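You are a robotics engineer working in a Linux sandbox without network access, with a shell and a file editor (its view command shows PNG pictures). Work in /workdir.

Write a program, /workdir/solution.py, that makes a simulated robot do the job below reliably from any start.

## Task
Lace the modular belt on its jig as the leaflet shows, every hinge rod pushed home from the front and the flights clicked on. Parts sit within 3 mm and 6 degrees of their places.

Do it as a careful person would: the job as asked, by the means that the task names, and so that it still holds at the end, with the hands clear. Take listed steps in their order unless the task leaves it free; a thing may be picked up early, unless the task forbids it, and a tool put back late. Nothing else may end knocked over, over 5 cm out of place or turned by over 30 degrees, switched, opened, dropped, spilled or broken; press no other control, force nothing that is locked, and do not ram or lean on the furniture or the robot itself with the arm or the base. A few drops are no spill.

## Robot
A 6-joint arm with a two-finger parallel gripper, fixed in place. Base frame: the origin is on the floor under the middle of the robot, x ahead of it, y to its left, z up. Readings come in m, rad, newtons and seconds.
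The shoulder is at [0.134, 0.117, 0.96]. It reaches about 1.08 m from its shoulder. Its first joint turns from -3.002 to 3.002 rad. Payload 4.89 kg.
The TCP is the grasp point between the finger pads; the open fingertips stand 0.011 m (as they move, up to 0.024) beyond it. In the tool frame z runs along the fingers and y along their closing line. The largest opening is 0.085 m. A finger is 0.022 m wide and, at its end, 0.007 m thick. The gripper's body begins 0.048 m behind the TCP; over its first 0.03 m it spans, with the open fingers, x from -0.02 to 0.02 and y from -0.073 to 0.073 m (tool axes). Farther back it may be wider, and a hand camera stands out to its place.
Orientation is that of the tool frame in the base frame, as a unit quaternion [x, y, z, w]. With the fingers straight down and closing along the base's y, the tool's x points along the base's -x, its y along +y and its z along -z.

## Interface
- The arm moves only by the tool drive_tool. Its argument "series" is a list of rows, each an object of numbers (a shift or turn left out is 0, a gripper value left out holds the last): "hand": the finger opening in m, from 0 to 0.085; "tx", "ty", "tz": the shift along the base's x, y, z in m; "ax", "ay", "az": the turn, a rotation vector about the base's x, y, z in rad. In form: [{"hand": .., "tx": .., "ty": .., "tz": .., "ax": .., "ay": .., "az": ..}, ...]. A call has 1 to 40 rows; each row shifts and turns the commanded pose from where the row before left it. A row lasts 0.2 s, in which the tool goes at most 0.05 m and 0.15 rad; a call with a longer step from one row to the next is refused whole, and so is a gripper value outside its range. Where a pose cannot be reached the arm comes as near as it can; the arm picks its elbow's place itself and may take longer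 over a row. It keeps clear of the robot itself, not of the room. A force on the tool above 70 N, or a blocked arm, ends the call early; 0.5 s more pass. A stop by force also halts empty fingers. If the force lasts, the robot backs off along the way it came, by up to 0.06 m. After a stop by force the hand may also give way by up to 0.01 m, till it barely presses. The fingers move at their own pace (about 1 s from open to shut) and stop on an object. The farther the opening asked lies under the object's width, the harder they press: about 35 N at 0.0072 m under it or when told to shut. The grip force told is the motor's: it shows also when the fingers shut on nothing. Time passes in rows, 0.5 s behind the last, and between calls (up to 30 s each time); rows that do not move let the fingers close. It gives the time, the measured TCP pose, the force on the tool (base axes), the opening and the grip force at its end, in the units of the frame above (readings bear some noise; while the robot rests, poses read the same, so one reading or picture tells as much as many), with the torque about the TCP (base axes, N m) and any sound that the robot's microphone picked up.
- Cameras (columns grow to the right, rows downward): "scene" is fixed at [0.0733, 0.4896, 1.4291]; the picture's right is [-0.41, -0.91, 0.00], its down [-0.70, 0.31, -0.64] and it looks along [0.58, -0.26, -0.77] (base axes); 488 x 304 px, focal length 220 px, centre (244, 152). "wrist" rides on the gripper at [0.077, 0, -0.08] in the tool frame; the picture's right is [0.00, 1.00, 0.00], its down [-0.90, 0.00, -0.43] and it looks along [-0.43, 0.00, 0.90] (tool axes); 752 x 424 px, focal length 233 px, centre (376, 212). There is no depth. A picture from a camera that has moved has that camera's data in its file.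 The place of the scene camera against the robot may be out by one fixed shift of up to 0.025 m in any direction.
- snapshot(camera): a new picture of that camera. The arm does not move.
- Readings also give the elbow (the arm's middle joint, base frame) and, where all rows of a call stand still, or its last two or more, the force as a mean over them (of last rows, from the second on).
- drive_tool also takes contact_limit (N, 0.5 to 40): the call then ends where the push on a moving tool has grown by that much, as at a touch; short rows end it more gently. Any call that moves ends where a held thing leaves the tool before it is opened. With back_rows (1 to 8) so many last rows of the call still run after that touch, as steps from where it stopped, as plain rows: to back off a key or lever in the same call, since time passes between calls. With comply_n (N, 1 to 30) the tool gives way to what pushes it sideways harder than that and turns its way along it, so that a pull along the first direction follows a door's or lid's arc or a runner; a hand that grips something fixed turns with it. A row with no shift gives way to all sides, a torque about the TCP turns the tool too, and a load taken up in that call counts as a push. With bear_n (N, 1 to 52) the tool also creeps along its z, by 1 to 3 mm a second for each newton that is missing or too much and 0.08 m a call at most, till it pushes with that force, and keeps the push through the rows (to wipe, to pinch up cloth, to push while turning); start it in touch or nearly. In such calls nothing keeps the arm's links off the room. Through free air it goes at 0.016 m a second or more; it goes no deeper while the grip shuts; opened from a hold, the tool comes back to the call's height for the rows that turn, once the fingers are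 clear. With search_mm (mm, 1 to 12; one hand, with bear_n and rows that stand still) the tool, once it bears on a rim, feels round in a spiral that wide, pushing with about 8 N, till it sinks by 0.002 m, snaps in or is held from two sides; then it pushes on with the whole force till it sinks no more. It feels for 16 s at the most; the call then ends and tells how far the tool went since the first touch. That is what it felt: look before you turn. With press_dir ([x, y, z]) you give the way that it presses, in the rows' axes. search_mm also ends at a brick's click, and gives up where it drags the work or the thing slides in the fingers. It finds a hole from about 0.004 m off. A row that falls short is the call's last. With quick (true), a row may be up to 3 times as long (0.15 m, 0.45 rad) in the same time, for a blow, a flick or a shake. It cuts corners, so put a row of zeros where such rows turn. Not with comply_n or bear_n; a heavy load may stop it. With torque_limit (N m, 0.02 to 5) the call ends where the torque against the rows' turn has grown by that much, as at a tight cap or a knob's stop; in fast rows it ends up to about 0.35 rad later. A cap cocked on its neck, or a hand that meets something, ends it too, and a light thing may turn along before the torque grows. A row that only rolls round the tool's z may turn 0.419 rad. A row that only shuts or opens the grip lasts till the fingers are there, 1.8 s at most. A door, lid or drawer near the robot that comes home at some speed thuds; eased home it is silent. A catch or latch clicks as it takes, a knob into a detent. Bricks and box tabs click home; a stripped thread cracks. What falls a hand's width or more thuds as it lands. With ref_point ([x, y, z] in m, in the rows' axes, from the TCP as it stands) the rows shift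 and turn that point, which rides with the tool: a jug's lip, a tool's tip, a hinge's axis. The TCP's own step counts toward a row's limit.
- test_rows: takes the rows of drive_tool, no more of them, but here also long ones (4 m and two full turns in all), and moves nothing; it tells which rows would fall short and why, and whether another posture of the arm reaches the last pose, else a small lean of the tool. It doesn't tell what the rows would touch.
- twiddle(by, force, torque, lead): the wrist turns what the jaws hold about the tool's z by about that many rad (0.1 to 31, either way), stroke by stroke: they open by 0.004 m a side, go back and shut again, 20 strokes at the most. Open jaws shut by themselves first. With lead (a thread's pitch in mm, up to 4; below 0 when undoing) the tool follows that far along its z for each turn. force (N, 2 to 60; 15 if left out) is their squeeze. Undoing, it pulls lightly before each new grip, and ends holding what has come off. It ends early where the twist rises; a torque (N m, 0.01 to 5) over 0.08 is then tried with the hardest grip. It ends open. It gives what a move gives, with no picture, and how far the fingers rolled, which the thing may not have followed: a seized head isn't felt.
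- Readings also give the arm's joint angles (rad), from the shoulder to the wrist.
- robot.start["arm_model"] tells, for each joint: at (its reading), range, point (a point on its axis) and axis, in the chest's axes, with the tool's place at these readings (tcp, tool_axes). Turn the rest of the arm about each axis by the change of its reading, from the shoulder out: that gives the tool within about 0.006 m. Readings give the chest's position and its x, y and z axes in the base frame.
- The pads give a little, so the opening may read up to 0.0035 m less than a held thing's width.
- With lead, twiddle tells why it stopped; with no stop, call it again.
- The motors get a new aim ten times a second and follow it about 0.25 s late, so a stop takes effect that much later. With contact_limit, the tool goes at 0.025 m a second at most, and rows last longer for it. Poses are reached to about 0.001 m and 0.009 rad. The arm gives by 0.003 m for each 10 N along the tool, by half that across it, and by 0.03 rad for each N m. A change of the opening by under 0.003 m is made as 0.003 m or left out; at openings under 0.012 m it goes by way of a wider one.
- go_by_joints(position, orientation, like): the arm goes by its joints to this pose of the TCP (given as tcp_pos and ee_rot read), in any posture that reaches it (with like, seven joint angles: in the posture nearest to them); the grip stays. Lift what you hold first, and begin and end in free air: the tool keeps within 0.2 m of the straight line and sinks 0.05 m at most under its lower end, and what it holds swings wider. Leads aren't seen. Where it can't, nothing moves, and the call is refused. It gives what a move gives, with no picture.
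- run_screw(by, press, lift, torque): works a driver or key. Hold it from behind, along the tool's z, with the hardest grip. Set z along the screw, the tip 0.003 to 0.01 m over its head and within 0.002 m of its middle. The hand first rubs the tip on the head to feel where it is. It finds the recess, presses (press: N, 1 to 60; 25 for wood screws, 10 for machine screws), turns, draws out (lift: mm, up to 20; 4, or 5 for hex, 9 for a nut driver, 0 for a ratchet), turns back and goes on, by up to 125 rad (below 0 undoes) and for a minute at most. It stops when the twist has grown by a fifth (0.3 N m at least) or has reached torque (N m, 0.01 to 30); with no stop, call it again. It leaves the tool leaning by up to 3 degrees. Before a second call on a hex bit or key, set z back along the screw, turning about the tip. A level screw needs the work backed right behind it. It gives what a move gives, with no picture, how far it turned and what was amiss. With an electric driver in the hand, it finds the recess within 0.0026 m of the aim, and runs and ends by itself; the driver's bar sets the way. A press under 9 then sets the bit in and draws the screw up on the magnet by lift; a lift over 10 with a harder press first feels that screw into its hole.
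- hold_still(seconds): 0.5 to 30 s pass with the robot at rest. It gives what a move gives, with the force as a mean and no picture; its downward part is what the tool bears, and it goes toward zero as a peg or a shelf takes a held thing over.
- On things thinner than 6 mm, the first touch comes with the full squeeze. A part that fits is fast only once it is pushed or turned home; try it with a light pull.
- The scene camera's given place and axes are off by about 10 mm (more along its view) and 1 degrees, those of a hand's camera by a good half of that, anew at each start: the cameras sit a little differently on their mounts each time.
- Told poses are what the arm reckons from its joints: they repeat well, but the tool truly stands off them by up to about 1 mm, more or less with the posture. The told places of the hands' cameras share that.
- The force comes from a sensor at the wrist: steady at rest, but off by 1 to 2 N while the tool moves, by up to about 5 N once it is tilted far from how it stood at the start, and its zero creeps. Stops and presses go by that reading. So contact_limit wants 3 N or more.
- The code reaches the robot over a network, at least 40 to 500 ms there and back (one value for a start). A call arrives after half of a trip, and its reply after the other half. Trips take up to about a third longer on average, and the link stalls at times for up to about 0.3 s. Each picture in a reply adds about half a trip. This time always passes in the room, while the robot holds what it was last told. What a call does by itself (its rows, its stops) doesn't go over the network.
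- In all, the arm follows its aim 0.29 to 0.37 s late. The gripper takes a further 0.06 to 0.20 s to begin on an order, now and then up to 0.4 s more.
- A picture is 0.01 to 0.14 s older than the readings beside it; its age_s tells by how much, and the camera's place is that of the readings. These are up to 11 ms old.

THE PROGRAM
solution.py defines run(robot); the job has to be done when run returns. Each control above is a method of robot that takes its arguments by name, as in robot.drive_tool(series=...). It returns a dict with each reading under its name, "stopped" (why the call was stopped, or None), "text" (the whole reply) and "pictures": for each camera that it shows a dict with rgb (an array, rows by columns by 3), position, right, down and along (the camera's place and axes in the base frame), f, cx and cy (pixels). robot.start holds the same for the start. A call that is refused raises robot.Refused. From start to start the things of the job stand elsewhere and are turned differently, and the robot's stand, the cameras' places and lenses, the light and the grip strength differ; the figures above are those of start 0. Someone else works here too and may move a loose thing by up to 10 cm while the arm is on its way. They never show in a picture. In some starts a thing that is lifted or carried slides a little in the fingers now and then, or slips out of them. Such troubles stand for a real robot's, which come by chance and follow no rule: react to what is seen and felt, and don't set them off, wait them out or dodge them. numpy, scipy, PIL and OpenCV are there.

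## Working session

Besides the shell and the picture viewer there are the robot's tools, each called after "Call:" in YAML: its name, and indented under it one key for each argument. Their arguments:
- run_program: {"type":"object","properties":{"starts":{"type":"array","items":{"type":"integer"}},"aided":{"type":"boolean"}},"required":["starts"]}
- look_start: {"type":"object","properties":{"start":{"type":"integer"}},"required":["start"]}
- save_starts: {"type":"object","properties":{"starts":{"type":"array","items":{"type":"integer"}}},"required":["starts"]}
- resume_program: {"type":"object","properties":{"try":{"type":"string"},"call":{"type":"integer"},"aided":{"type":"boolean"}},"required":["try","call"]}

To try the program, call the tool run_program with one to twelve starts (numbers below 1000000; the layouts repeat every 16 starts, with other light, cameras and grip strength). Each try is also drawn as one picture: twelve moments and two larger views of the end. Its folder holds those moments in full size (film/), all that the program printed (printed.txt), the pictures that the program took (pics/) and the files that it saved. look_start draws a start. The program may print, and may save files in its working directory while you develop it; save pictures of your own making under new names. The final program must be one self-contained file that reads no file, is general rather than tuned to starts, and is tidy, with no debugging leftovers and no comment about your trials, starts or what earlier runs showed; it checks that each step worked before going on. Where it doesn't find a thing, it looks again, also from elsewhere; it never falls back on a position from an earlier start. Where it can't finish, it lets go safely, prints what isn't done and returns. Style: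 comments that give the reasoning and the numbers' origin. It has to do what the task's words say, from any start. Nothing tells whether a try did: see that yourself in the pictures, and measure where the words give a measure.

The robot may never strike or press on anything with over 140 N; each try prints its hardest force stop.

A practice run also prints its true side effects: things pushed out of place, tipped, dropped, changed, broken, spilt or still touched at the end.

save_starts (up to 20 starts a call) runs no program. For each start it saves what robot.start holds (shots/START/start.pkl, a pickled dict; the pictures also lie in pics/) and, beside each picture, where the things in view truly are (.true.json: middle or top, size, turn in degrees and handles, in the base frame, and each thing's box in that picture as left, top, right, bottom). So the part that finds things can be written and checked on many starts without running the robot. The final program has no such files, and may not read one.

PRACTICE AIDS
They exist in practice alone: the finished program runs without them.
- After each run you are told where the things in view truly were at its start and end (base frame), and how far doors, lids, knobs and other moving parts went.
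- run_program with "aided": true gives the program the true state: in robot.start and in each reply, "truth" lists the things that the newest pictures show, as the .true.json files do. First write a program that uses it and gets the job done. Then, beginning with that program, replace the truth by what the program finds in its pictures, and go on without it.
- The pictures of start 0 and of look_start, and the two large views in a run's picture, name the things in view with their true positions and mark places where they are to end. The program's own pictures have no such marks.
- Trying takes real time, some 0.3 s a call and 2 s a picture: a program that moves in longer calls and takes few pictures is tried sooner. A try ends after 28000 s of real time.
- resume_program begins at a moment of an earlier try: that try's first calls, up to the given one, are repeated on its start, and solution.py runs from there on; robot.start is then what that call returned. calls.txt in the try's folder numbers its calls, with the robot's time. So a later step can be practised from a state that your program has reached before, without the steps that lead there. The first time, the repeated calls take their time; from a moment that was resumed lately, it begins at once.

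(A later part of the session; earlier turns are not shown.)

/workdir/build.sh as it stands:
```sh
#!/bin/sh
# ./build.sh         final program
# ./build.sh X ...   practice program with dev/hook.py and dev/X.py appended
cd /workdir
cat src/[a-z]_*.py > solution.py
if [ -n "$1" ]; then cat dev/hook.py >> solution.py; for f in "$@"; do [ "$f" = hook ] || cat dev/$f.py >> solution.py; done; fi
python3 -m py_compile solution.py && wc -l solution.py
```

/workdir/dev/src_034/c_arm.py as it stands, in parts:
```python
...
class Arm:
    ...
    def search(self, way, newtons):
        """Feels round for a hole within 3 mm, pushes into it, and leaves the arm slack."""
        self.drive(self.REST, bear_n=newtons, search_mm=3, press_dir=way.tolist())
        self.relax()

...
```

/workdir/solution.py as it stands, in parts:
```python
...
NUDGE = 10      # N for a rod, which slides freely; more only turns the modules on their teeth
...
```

Call:
run_program:
  starts: [64,66,68,71,73,76,78,79]
  aided: true

```text
start 64: the program ran to its end; ended at 840 s after 358 calls; force stops 0; side effects: none; picture: runs/036_start64/film.png
truly, at the start (base frame, m): plain belt module middle [0.371, 0.47, 0.747], turned 27.0 degrees; studded belt module middle [0.486, 0.637, 0.75], turned -89.0 degrees; plain belt module middle [0.339, 0.652, 0.747], turned -61.0 degrees; studded belt module middle [0.263, 0.589, 0.75], turned -43.0 degrees; plain belt module middle [0.425, 0.845, 0.747], turned -68.0 degrees; studded belt module middle [0.415, 0.377, 0.75], turned -97.0 degrees; plain belt module middle [0.604, 0.446, 0.747], turned 97.0 degrees; hinge rod middle [0.571, 0.229, 0.759], turned -56.0 degrees; hinge rod middle [0.59, 0.2, 0.759], turned -56.0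 degrees; hinge rod middle [0.609, 0.172, 0.759], turned -56.0 degrees; hinge rod middle [0.628, 0.144, 0.759], turned -56.0 degrees; hinge rod middle [0.647, 0.116, 0.759], turned -56.0 degrees; hinge rod middle [0.666, 0.088, 0.759], turned -56.0 degrees; belt flight middle [0.715, 0.428, 0.747], turned -152.0 degrees; belt flight middle [0.754, 0.282, 0.758], turned -70.0 degrees; belt flight middle [0.784, 0.144, 0.758], turned -61.0 degrees
truly, at the end (base frame, m): plain belt module middle [0.424, 0.523, 0.771], turned -44.0 degrees; studded belt module middle [0.509, 0.438, 0.774], turned -45.0 degrees; plain belt module middle [0.481, 0.467, 0.771], turned -44.0 degrees; studded belt module middle [0.566, 0.382, 0.774], turned -45.0 degrees; plain belt module middle [0.594, 0.354, 0.771], turned -45.0 degrees; studded belt module middle [0.453, 0.495, 0.774], turned -44.0 degrees; plain belt module middle [0.537, 0.411, 0.771], turned -45.0 degrees; hinge rod middle [0.434, 0.505, 0.77], turned -45.0 degrees; hinge rod middle [0.462, 0.476, 0.77], turned -44.0 degrees; hinge rod middle [0.49, 0.448, 0.77], turned -44.0 degrees; hinge rod middle [0.518, 0.42, 0.77], turned -44.0 degrees; hinge rod middle [0.546, 0.392, 0.77], turned -45.0 degrees; hinge rod middle [0.575, 0.364, 0.77], turned -45.0 degrees; belt flight middle [0.566, 0.382, 0.797], turned -45.0 degrees; belt flight middle [0.453, 0.495, 0.797], turned -45.0 degrees; belt flight middle [0.509, 0.438, 0.797], turned -45.0 degrees
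cpu 40 pics 87 belt 16

start 66: the program ran to its end; ended at 1818 s after 724 calls; force stops 0; side effects: none; picture: runs/036_start66/film.png
truly, at the start (base frame, m): plain belt module middle [0.29, 0.85, 0.747], turned 114.0 degrees; studded belt module middle [0.395, 0.532, 0.75], turned -151.0 degrees; plain belt module middle [0.311, 0.596, 0.747], turned -86.0 degrees; studded belt module middle [0.513, 0.697, 0.75], turned 179.0 degrees; plain belt module middle [0.527, 0.912, 0.747], turned -4.0 degrees; studded belt module middle [0.628, 0.617, 0.75], turned 114.0 degrees; plain belt module middle [0.344, 0.97, 0.747], turned -87.0 degrees; hinge rod middle [0.63, 0.406, 0.759], turned -71.0 degrees; hinge rod middle [0.641, 0.374, 0.759], turned -71.0 degrees; hinge rod middle [0.652, 0.342, 0.759], turned -71.0 degrees; hinge rod middle [0.663, 0.31, 0.759], turned -71.0 degrees; hinge rod middle [0.674, 0.278, 0.759], turned -71.0 degrees; hinge rod middle [0.685, 0.246, 0.759], turned -71.0 degrees; belt flight middle [0.781, 0.549, 0.758], turned -15.0 degrees; belt flight middle [0.698, 0.516, 0.758], turned -57.0 degrees; belt flight middle [0.815, 0.47, 0.758], turned -67.0 degrees
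truly, at the end (base frame, m): plain belt module middle [0.481, 0.608, 0.771], turned -44.0 degrees; studded belt module middle [0.509, 0.58, 0.774], turned -44.0 degrees; plain belt module middle [0.424, 0.665, 0.771], turned -45.0 degrees; studded belt module middle [0.453, 0.636, 0.774], turned -45.0 degrees; plain belt module middle [0.594, 0.495, 0.771], turned -45.0 degrees; studded belt module middle [0.566, 0.524, 0.774], turned -45.0 degrees; plain belt module middle [0.537, 0.552, 0.771], turned -45.0 degrees; hinge rod middle [0.433, 0.646, 0.77], turned -45.0 degrees; hinge rod middle [0.462, 0.618, 0.77], turned -45.0 degrees; hinge rod middle [0.49, 0.589, 0.77], turned -44.0 degrees; hinge rod middle [0.519, 0.562, 0.77], turned -44.0 degrees; hinge rod middle [0.547, 0.533, 0.77], turned -45.0 degrees; hinge rod middle [0.575, 0.506, 0.77], turned -45.0 degrees; belt flight middle [0.509, 0.58, 0.797], turned -45.0 degrees; belt flight middle [0.453, 0.636, 0.797], turned 135.0 degrees; belt flight middle [0.566, 0.524, 0.797], turned -45.0 degrees
cpu 105 pics 197 belt 16

start 68: the program ran to its end; ended at 1147 s after 484 calls; force stops 0; side effects: none; picture: runs/036_start68/film.png
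truly, at the start (base frame, m): plain belt module middle [0.425, 0.628, 0.747], turned 70.0 degrees; studded belt module middle [0.237, 0.526, 0.75], turned 165.0 degrees; plain belt module middle [0.309, 0.649, 0.747], turned -76.0 degrees; studded belt module middle [0.297, 0.459, 0.75], turned -35.0 degrees; plain belt module middle [0.63, 0.512, 0.747], turned 145.0 degrees; studded belt module middle [0.134, 0.759, 0.75], turned 25.0 degrees; plain belt module middle [0.517, 0.82, 0.747], turned -42.0 degrees; hinge rod middle [0.558, 0.222, 0.759], turned -56.0 degrees; hinge rod middle [0.577, 0.194, 0.759], turned -56.0 degrees; hinge rod middle [0.596, 0.166, 0.759], turned -56.0 degrees; hinge rod middle [0.615, 0.138, 0.759], turned -56.0 degrees; hinge rod middle [0.634, 0.11, 0.759], turned -56.0 degrees; hinge rod middle [0.653, 0.081, 0.759], turned -56.0 degrees; belt flight middle [0.682, 0.332, 0.758], turned -81.0 degrees; belt flight middle [0.752, 0.396, 0.758], turned -43.0 degrees; belt flight middle [0.864, 0.267, 0.758], turned -17.0 degrees
truly, at the end (base frame, m): plain belt module middle [0.389, 0.488, 0.771], turned -44.0 degrees; studded belt module middle [0.474, 0.403, 0.774], turned -44.0 degrees; plain belt module middle [0.502, 0.375, 0.771], turned -44.0 degrees; studded belt module middle [0.417, 0.459, 0.774], turned -45.0 degrees; plain belt module middle [0.445, 0.431, 0.771], turned -44.0 degrees; studded belt module middle [0.531, 0.346, 0.774], turned -45.0 degrees; plain belt module middle [0.559, 0.319, 0.771], turned -45.0 degrees; hinge rod middle [0.399, 0.469, 0.77], turned -45.0 degrees; hinge rod middle [0.426, 0.441, 0.77], turned -44.0 degrees; hinge rod middle [0.455, 0.413, 0.77], turned -43.0 degrees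; hinge rod middle [0.483, 0.384, 0.77], turned -44.0 degrees; hinge rod middle [0.512, 0.356, 0.77], turned -44.0 degrees; hinge rod middle [0.54, 0.328, 0.77], turned -45.0 degrees; belt flight middle [0.417, 0.459, 0.797], turned 136.0 degrees; belt flight middle [0.474, 0.403, 0.797], turned -45.0 degrees; belt flight middle [0.531, 0.346, 0.797], turned -45.0 degrees
cpu 65 pics 121 belt 16

start 71: the program ran to its end; ended at 2023 s after 732 calls; force stops 0; side effects: lacing rod on the floor; picture: runs/036_start71/film.png
truly, at the start (base frame, m): plain belt module middle [0.436, 0.52, 0.747], turned 81.0 degrees; studded belt module middle [0.241, 0.888, 0.75], turned -99.0 degrees; plain belt module middle [0.136, 0.932, 0.747], turned 42.0 degrees; studded belt module middle [0.275, 0.736, 0.75], turned 59.0 degrees; plain belt module middle [0.466, 0.744, 0.747], turned -124.0 degrees; studded belt module middle [0.398, 0.845, 0.75], turned 119.0 degrees; plain belt module middle [0.147, 0.741, 0.747], turned -110.0 degrees; hinge rod middle [0.524, 0.377, 0.759], turned -54.0 degrees; hinge rod middle [0.544, 0.349, 0.759], turned -54.0 degrees; hinge rod middle [0.564, 0.322, 0.759], turned -54.0 degrees; hinge rod middle [0.584, 0.294, 0.759], turned -54.0 degrees; hinge rod middle [0.604, 0.267, 0.759], turned -54.0 degrees; hinge rod middle [0.624, 0.239, 0.759], turned -54.0 degrees; belt flight middle [0.642, 0.538, 0.751], turned 45.0 degrees; belt flight middle [0.691, 0.372, 0.758], turned -35.0 degrees; belt flight middle [0.781, 0.482, 0.758], turned -19.0 degrees
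truly, at the end (base frame, m): plain belt module middle [0.389, 0.7, 0.771], turned -45.0 degrees; studded belt module middle [0.531, 0.559, 0.774], turned -45.0 degrees; plain belt module middle [0.558, 0.53, 0.771], turned -46.0 degrees; studded belt module middle [0.417, 0.672, 0.774], turned -43.0 degrees; plain belt module middle [0.446, 0.644, 0.771], turned -44.0 degrees; studded belt module middle [0.474, 0.615, 0.774], turned -44.0 degrees; plain belt module middle [0.502, 0.587, 0.771], turned -43.0 degrees; hinge rod middle [0.398, 0.681, 0.77], turned -45.0 degrees; hinge rod middle [0.427, 0.653, 0.77], turned -43.0 degrees; hinge rod middle [0.642, -0.175, 0.004], turned -162.0 degrees; hinge rod middle [0.455, 0.625, 0.77], turned -44.0 degrees; hinge rod middle [0.483, 0.597, 0.77], turned -44.0 degrees; hinge rod middle [0.512, 0.569, 0.77], turned -45.0 degrees; belt flight middle [0.688, 0.486, 0.747], turned -45.0 degrees; belt flight middle [0.691, 0.372, 0.758], turned -35.0 degrees; belt flight middle [0.781, 0.482, 0.758], turned -19.0 degrees
cpu 106 pics 262 belt 12

start 73: the program ran to its end; ended at 961 s after 424 calls; force stops 0; side effects: none; picture: runs/036_start73/film.png
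truly, at the start (base frame, m): plain belt module middle [0.258, 0.726, 0.747], turned -48.0 degrees; studded belt module middle [0.135, 0.52, 0.75], turned -88.0 degrees; plain belt module middle [-0.042, 0.869, 0.747], turned 66.0 degrees; studded belt module middle [0.024, 0.714, 0.75], turned 136.0 degrees; plain belt module middle [0.447, 0.498, 0.747], turned -17.0 degrees; studded belt module middle [0.327, 0.58, 0.75], turned 136.0 degrees; plain belt module middle [-0.002, 0.601, 0.747], turned -45.0 degrees; hinge rod middle [0.447, 0.352, 0.759], turned -64.0 degrees; hinge rod middle [0.461, 0.321, 0.759], turned -64.0 degrees; hinge rod middle [0.476, 0.291, 0.759], turned -64.0 degrees; belt flight middle [0.484, 0.43, 0.758], turned -25.0 degrees; belt flight middle [0.604, 0.425, 0.747], turned 102.0 degrees; belt flight middle [0.593, 0.322, 0.758], turned -44.0 degrees
truly, at the end (base frame, m): plain belt module middle [0.212, 0.594, 0.771], turned -44.0 degrees; studded belt module middle [0.297, 0.509, 0.774], turned -45.0 degrees; plain belt module middle [0.382, 0.424, 0.771], turned -45.0 degrees; studded belt module middle [0.354, 0.453, 0.774], turned -45.0 degrees; plain belt module middle [0.269, 0.538, 0.771], turned -44.0 degrees; studded belt module middle [0.241, 0.566, 0.774], turned -45.0 degrees; plain belt module middle [0.325, 0.481, 0.771], turned -45.0 degrees; hinge rod middle [0.222, 0.575, 0.77], turned -45.0 degrees; hinge rod middle [0.249, 0.547, 0.77], turned 49.0 degrees; hinge rod middle [0.278, 0.519, 0.77], turned -45.0 degrees; hinge rod middle [0.306, 0.49, 0.77], turned -45.0 degrees; hinge rod middle [0.334, 0.462, 0.77], turned -44.0 degrees; hinge rod middle [0.363, 0.434, 0.77], turned -46.0 degrees; belt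 flight middle [0.241, 0.566, 0.797], turned 134.0 degrees; belt flight middle [0.354, 0.453, 0.797], turned -46.0 degrees; belt flight middle [0.297, 0.509, 0.797], turned 135.0 degrees
cpu 64 pics 101 belt 16

start 76: the program ran to its end; ended at 848 s after 380 calls; force stops 0; side effects: none; picture: runs/036_start76/film.png
truly, at the start (base frame, m): plain belt module middle [0.462, 0.612, 0.747], turned -8.0 degrees; studded belt module middle [0.177, 0.786, 0.75], turned 160.0 degrees; plain belt module middle [0.301, 0.854, 0.747], turned -125.0 degrees; studded belt module middle [0.206, 0.688, 0.75], turned -109.0 degrees; plain belt module middle [0.444, 0.742, 0.747], turned 49.0 degrees; studded belt module middle [0.416, 0.856, 0.75], turned 33.0 degrees; plain belt module middle [0.338, 0.712, 0.747], turned 147.0 degrees; hinge rod middle [0.508, 0.282, 0.759], turned -25.0 degrees; hinge rod middle [0.538, 0.268, 0.759], turned -25.0 degrees; hinge rod middle [0.569, 0.254, 0.759], turned -25.0 degrees; hinge rod middle [0.6, 0.239, 0.759], turned -25.0 degrees; hinge rod middle [0.631, 0.225, 0.759], turned -25.0 degrees; hinge rod middle [0.662, 0.211, 0.759], turned -25.0 degrees; belt flight middle [0.614, 0.542, 0.758], turned -8.0 degrees; belt flight middle [0.682, 0.487, 0.758], turned -69.0 degrees; belt flight middle [0.772, 0.321, 0.758], turned -66.0 degrees
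truly, at the end (base frame, m): plain belt module middle [0.354, 0.594, 0.771], turned -44.0 degrees; studded belt module middle [0.439, 0.509, 0.774], turned -44.0 degrees; plain belt module middle [0.523, 0.425, 0.771], turned -45.0 degrees; studded belt module middle [0.382, 0.566, 0.774], turned -45.0 degrees; plain belt module middle [0.467, 0.481, 0.771], turned -44.0 degrees; studded belt module middle [0.496, 0.453, 0.774], turned -45.0 degrees; plain belt module middle [0.41, 0.538, 0.771], turned -44.0 degrees; hinge rod middle [0.363, 0.575, 0.77], turned -44.0 degrees; hinge rod middle [0.391, 0.547, 0.77], turned -45.0 degrees; hinge rod middle [0.42, 0.518, 0.771], turned -43.0 degrees; hinge rod middle [0.448, 0.491, 0.77], turned -44.0 degrees; hinge rod middle [0.477, 0.462, 0.77], turned -44.0 degrees; hinge rod middle [0.504, 0.434, 0.77], turned 135.0 degrees; belt flight middle [0.382, 0.566, 0.797], turned 135.0 degrees; belt flight middle [0.439, 0.509, 0.797], turned 135.0 degrees; belt flight middle [0.496, 0.453, 0.797], turned -45.0 degrees
cpu 28 pics 92 belt 16

start 78: the program ran to its end; ended at 1326 s after 551 calls; force stops 0; side effects: none; picture: runs/036_start78/film.png
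truly, at the start (base frame, m): plain belt module middle [0.271, 0.685, 0.747], turned -152.0 degrees; studded belt module middle [0.207, 0.749, 0.75], turned -84.0 degrees; plain belt module middle [0.492, 0.555, 0.747], turned 125.0 degrees; studded belt module middle [0.32, 0.427, 0.75], turned -147.0 degrees; plain belt module middle [0.173, 0.562, 0.747], turned 1.0 degrees; studded belt module middle [0.391, 0.619, 0.75], turned -27.0 degrees; plain belt module middle [0.304, 0.795, 0.747], turned 78.0 degrees; hinge rod middle [0.489, 0.225, 0.759], turned -21.0 degrees; hinge rod middle [0.521, 0.213, 0.759], turned -21.0 degrees; hinge rod middle [0.553, 0.2, 0.759], turned -21.0 degrees; hinge rod middle [0.584, 0.188, 0.759], turned -21.0 degrees; hinge rod middle [0.616, 0.175, 0.759], turned -21.0 degrees; hinge rod middle [0.648, 0.163, 0.759], turned -21.0 degrees; belt flight middle [0.621, 0.395, 0.758], turned -68.0 degrees; belt flight middle [0.687, 0.367, 0.758], turned -16.0 degrees; belt flight middle [0.638, 0.294, 0.758], turned -43.0 degrees
truly, at the end (base frame, m): plain belt module middle [0.467, 0.411, 0.771], turned -45.0 degrees; studded belt module middle [0.495, 0.382, 0.774], turned -45.0 degrees; plain belt module middle [0.354, 0.523, 0.771], turned -45.0 degrees; studded belt module middle [0.382, 0.495, 0.774], turned -45.0 degrees; plain belt module middle [0.41, 0.467, 0.771], turned -45.0 degrees; studded belt module middle [0.439, 0.439, 0.774], turned -45.0 degrees; plain belt module middle [0.524, 0.354, 0.771], turned -45.0 degrees; hinge rod middle [0.363, 0.504, 0.77], turned -44.0 degrees; hinge rod middle [0.392, 0.476, 0.77], turned -44.0 degrees; hinge rod middle [0.419, 0.448, 0.77], turned -44.0 degrees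; hinge rod middle [0.448, 0.42, 0.77], turned -43.0 degrees; hinge rod middle [0.476, 0.392, 0.77], turned -45.0 degrees; hinge rod middle [0.505, 0.363, 0.77], turned -44.0 degrees; belt flight middle [0.439, 0.439, 0.797], turned 134.0 degrees; belt flight middle [0.495, 0.382, 0.797], turned -45.0 degrees; belt flight middle [0.382, 0.495, 0.797], turned -45.0 degrees
cpu 71 pics 133 belt 16

start 79: the program ran to its end; ended at 1252 s after 538 calls; force stops 0; side effects: none; picture: runs/036_start79/film.png
truly, at the start (base frame, m): plain belt module middle [0.324, 0.823, 0.747], turned -147.0 degrees; studded belt module middle [0.225, 0.68, 0.75], turned -68.0 degrees; plain belt module middle [0.308, 0.446, 0.747], turned -19.0 degrees; studded belt module middle [0.151, 0.792, 0.75], turned 162.0 degrees; plain belt module middle [0.497, 0.646, 0.747], turned -135.0 degrees; studded belt module middle [0.133, 0.642, 0.75], turned -116.0 degrees; plain belt module middle [0.249, 0.554, 0.747], turned 137.0 degrees; hinge rod middle [0.505, 0.274, 0.759], turned -48.0 degrees; hinge rod middle [0.527, 0.248, 0.759], turned -48.0 degrees; belt flight middle [0.595, 0.465, 0.747], turned -93.0 degrees; belt flight middle [0.751, 0.44, 0.758], turned -46.0 degrees; belt flight middle [0.849, 0.341, 0.758], turned -20.0 degrees
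truly, at the end (base frame, m): plain belt module middle [0.559, 0.389, 0.771], turned -46.0 degrees; studded belt module middle [0.417, 0.531, 0.774], turned -44.0 degrees; plain belt module middle [0.389, 0.558, 0.771], turned -44.0 degrees; studded belt module middle [0.531, 0.417, 0.774], turned -44.0 degrees; plain belt module middle [0.445, 0.502, 0.771], turned -45.0 degrees; studded belt module middle [0.474, 0.474, 0.774], turned -45.0 degrees; plain belt module middle [0.502, 0.445, 0.771], turned -44.0 degrees; hinge rod middle [0.398, 0.54, 0.77], turned -44.0 degrees; hinge rod middle [0.427, 0.512, 0.77], turned -44.0 degrees; hinge rod middle [0.455, 0.484, 0.77], turned 50.0 degrees; hinge rod middle [0.483, 0.455, 0.77], turned -43.0 degrees; hinge rod middle [0.512, 0.427, 0.77], turned -44.0 degrees; hinge rod middle [0.54, 0.399, 0.77], turned -46.0 degrees; belt flight middle [0.531, 0.417, 0.797], turned 135.0 degrees; belt flight middle [0.417, 0.531, 0.797], turned -45.0 degrees; belt flight middle [0.474, 0.474, 0.797], turned -45.0 degrees
cpu 89 pics 133 belt 16
```

```bash
cd /workdir; grep -nE "INJECT|PRINT|studied:" runs/036_start71/log.txt | cut -c1-190 | head -70; for f in runs/036_*/log.txt; do echo $f $(grep -c INJECT $f) $(grep -c "> press_home" $f); grep RODS $f | tail -1 | cut -c1-150; done
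```

```text
72:[41]     INJECT drop of plain module at [-116.8   14.3   31.5]
77:[43] PRINT Looking again: a part was let go for practice.
90:[52]     studied: 0.8 plain module q=1.00 at [-111.4   16.2   13.8] yaw -50.8 tilt 19 err [-0.09 -0.17  0.13] yaw 0.2 tilt 18
223:[132] PRINT Looking again: a part slipped out of the fingers.
236:[141]     studied: 0.77 studded module q=1.00 at [-145.9   68.4  -10.7] yaw 75.3 tilt 11 err [-0.61 -0.82 -0.4 ] yaw 0.3 tilt 10
368:[221] PRINT Looking again: a part slipped out of the fingers.
382:[231]     studied: 0.83 plain module q=1.00 at [-449.9  -26.2  -17.2] yaw 45.7 tilt 0 err [-0.56 -1.13 -0.1 ] yaw -0.3 tilt 0
506:[305]     INJECT drop of rod at [ 267.8 -164.    37.5]
511:[307] PRINT Looking again: a part was let go for practice.
524:[316]     studied: None NOTHING
577:[358]     studied: 0.0 NOTHING
585:[364]     studied: 0.0 NOTHING
593:[370]     studied: 0.0 NOTHING
601:[376]     studied: 0.01 NOTHING
609:[382]     studied: 0.01 NOTHING
686:[431] PRINT Looking again: no rod is to be seen.
740:[475]     studied: None NOTHING
748:[481]     studied: 0.01 NOTHING
756:[487]     studied: 0.0 NOTHING
764:[493]     studied: None NOTHING
772:[499]     studied: None NOTHING
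782:[503] PRINT Looking again: no rod is to be seen.
834:[545]     studied: None NOTHING
842:[551]     studied: None NOTHING
850:[557]     studied: 0.0 NOTHING
858:[563]     studied: None NOTHING
866:[569]     studied: None NOTHING
898:[588] PRINT Looking again: no rod is to be seen.
950:[630]     studied: 0.0 NOTHING
958:[636]     studied: None NOTHING
967:[643]     studied: 0.0 NOTHING
975:[649]     studied: None NOTHING
983:[655]     studied: None NOTHING
995:[660] PRINT Looking again: no rod is to be seen.
1048:[703]     studied: None NOTHING
1056:[709]     studied: 0.0 NOTHING
1064:[715]     studied: 0.0 NOTHING
1072:[721]     studied: None NOTHING
1080:[727]     studied: None NOTHING
1090:[731] PRINT Looking again: no rod is to be seen.
1094:[732] PRINT Not done: no rod is to be seen. Not in place: 1 x rod, 3 x flight.
runs/036_start64/log.txt 2 1
[357]   RODS seen [0.4 0.5 0.6 1.  0.9 0.3] true [-0.2, 0.5, 0.5, 0.5, 0.5, -0.2]
runs/036_start66/log.txt 7 0
[723]   RODS seen [0.8 0.6 0.5 0.2 0.7 0.2] true [-0.1, -0.8, -0.1, -1.5, -0.8, -1.5]
runs/036_start68/log.txt 4 0
[483]   RODS seen [ 0.4  0.7 -0.1  0.9  1.1  1. ] true [-1.0, -0.2, -0.7, 0.1, -0.4, -0.3]
runs/036_start71/log.txt 2 0
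[731]   RODS seen [0.8 0.4 0.3 0.8 0.1] true [-0.1, -0.7, -0.7, -0.6, -1.3, 433.6]
runs/036_start73/log.txt 2 0
[423]   RODS seen [0.1 0.7 0.1 1.2 1.  0.6] true [0.6, 1.3, 0.7, 1.5, 1.5, 0.9]
runs/036_start76/log.txt 2 0
[379]   RODS seen [0.3 0.3 0.4 0.6 0.3 0.8] true [-0.1, -0.0, 0.1, -0.5, -0.4, 0.4]
runs/036_start78/log.txt 6 0
[550]   RODS seen [0.9 0.6 0.9 0.2 0.1 0.2] true [0.7, -0.1, 0.5, -0.3, -0.4, -0.5]
runs/036_start79/log.txt 6 0
[537]   RODS seen [ 0.3  0.   0.2  1.   0.1 -0.1] true [0.5, -0.2, -0.2, 0.4, -0.3, -0.3]
```

```bash
cd /workdir; python3 - <<'E'
import glob,re,collections
cnt=collections.Counter(); n=0
for f in sorted(glob.glob('runs/0[23]*_start*/log.txt')):
    L=open(f).read().split('\n')
    if len(L)<300: continue
    n+=1; last=None; lastp=None
    for i,l in enumerate(L):
        m=re.search(r'> pick (\w+)',l)
        if m: last=m.group(1); cnt['pick '+last]+=1
        m=re.search(r' p=\[([^\]]*)\]',l)
        if m: lastp=m.group(1)
        if 'PRINT' in l and 'slipped' in l:
            cnt['slip '+last]+=1
            if last=='rod':
                st=next((x for x in L[i:i+40] if 'studied:' in x),'')
                print(f.split('/')[1],l[:6],lastp,'|',re.sub(' +',' ',st)[:110])
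print(n,cnt)
E
```

```text
021_start33 [693]  100.  -57.8  27.8 | [701] studied: 0.85 rod q=1.00 at [ 96.4 -61.2 -14.9] yaw -55.0 tilt 5 err [-1.17 -0.6 0.69] yaw 7.0 tilt 52
024_start96 [219]   176.9 -129.6   55.8 | [227] studied: 0.8 rod q=1.00 at [276.7 -99.6 -4.6] yaw -43.4 tilt 4 
029_start49 [334]  100.3 -37.5  24.6 | [343] studied: 0.6 rod q=1.00 at [ 98.1 -60.8 -15.1] yaw -34.8 tilt 5 err [-0.33 -0.46 0.86] yaw -2.8 tilt 30
029_start57 [360]  119.4 116.9  64.4 | [369] studied: 0.81 rod q=1.00 at [118.6 135. -19.8] yaw -43.8 tilt 3 err [1.65 0.46 2.37] yaw -0.8 tilt 25
030_start49 [135]   60.4 -62.7  27.9 | [144] studied: 0.74 rod q=1.00 at [ 31.8 -54.1 -14.6] yaw -72.8 tilt 6 err [-0.56 -0.91 1.35] yaw 169.2 tilt 1
033_start42 [243]  133.6 -82.8  54.8 | [252] studied: 0.83 rod q=1.00 at [202.7 -41.4 -19.6] yaw -54.7 tilt 3 err [ 0.22 -0.42 1.61] yaw -167.7 tilt 
68 Counter({'pick rod': 509, 'pick plain': 352, 'pick flight': 335, 'pick studded': 255, 'slip studded': 7, 'slip plain': 7, 'slip rod': 6, 'slip flight': 5})
```

View /workdir/runs/036_start71/film.png

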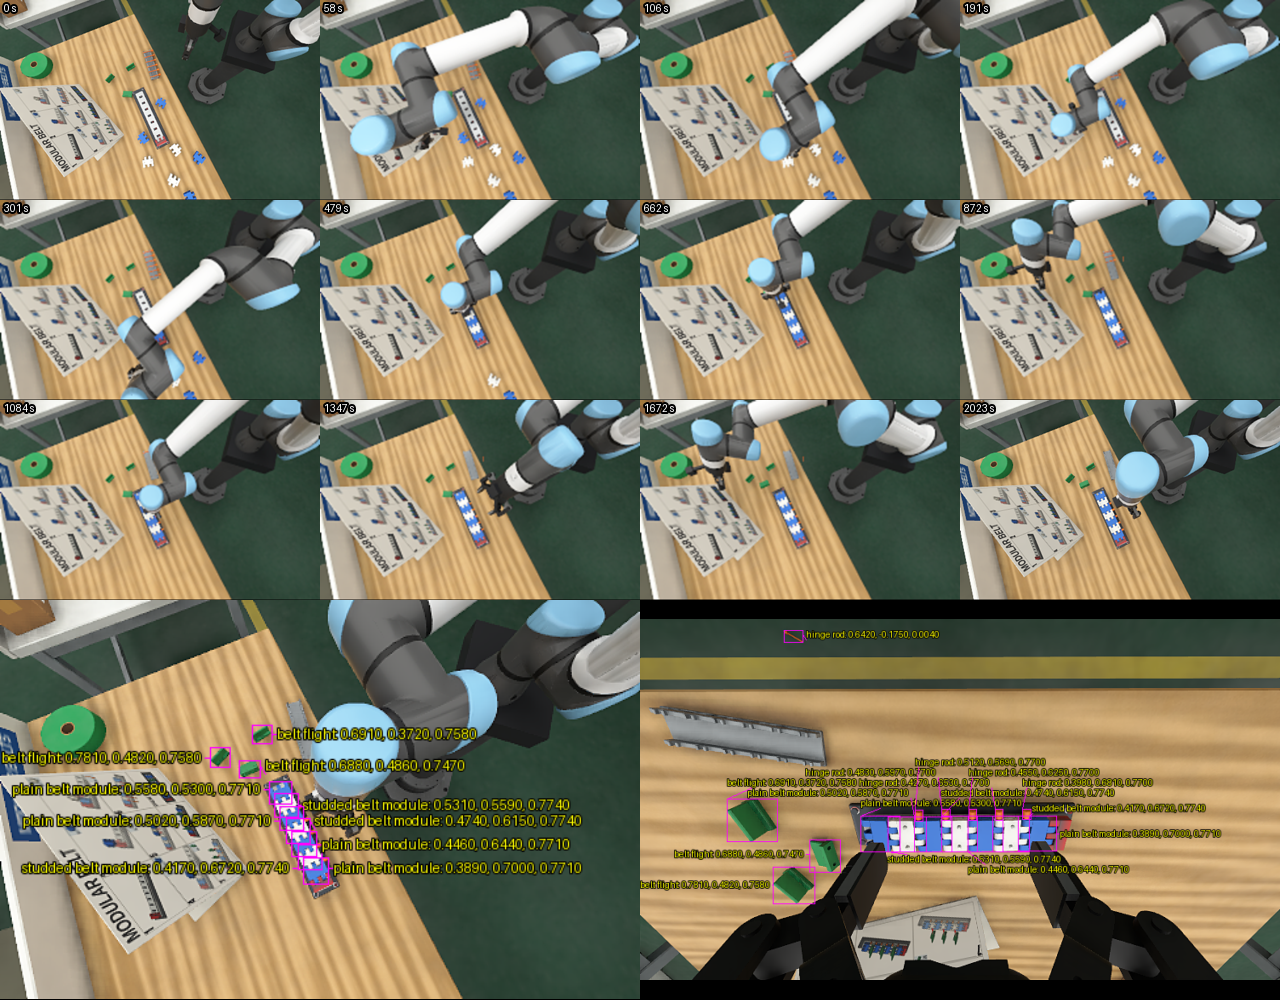

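```bash
cd /workdir; ./build.sh; awk 'length>100' solution.py | wc -l; md5sum solution.py; cp solution.py dev/final_037.py
python3 - <<'E'
import ast,re
s=open('solution.py').read(); t=ast.parse(s)
names=[n.name for n in ast.walk(t) if isinstance(n,(ast.FunctionDef,ast.ClassDef))]+[x.id for n in t.body if isinstance(n,ast.Assign) for tg in n.targets for x in ast.walk(tg) if isinstance(x,ast.Name)]
print('unused:',[n for n in set(names) if len(re.findall(r'\b'+n+r'\b',s))<2])
E
grep -niE "trial|start [0-9]|earlier run|debug|todo|practice" solution.py
```

```text
1956 solution.py
0
48550f109f09f6477a4da5c0727596fa  solution.py
unused: []
```

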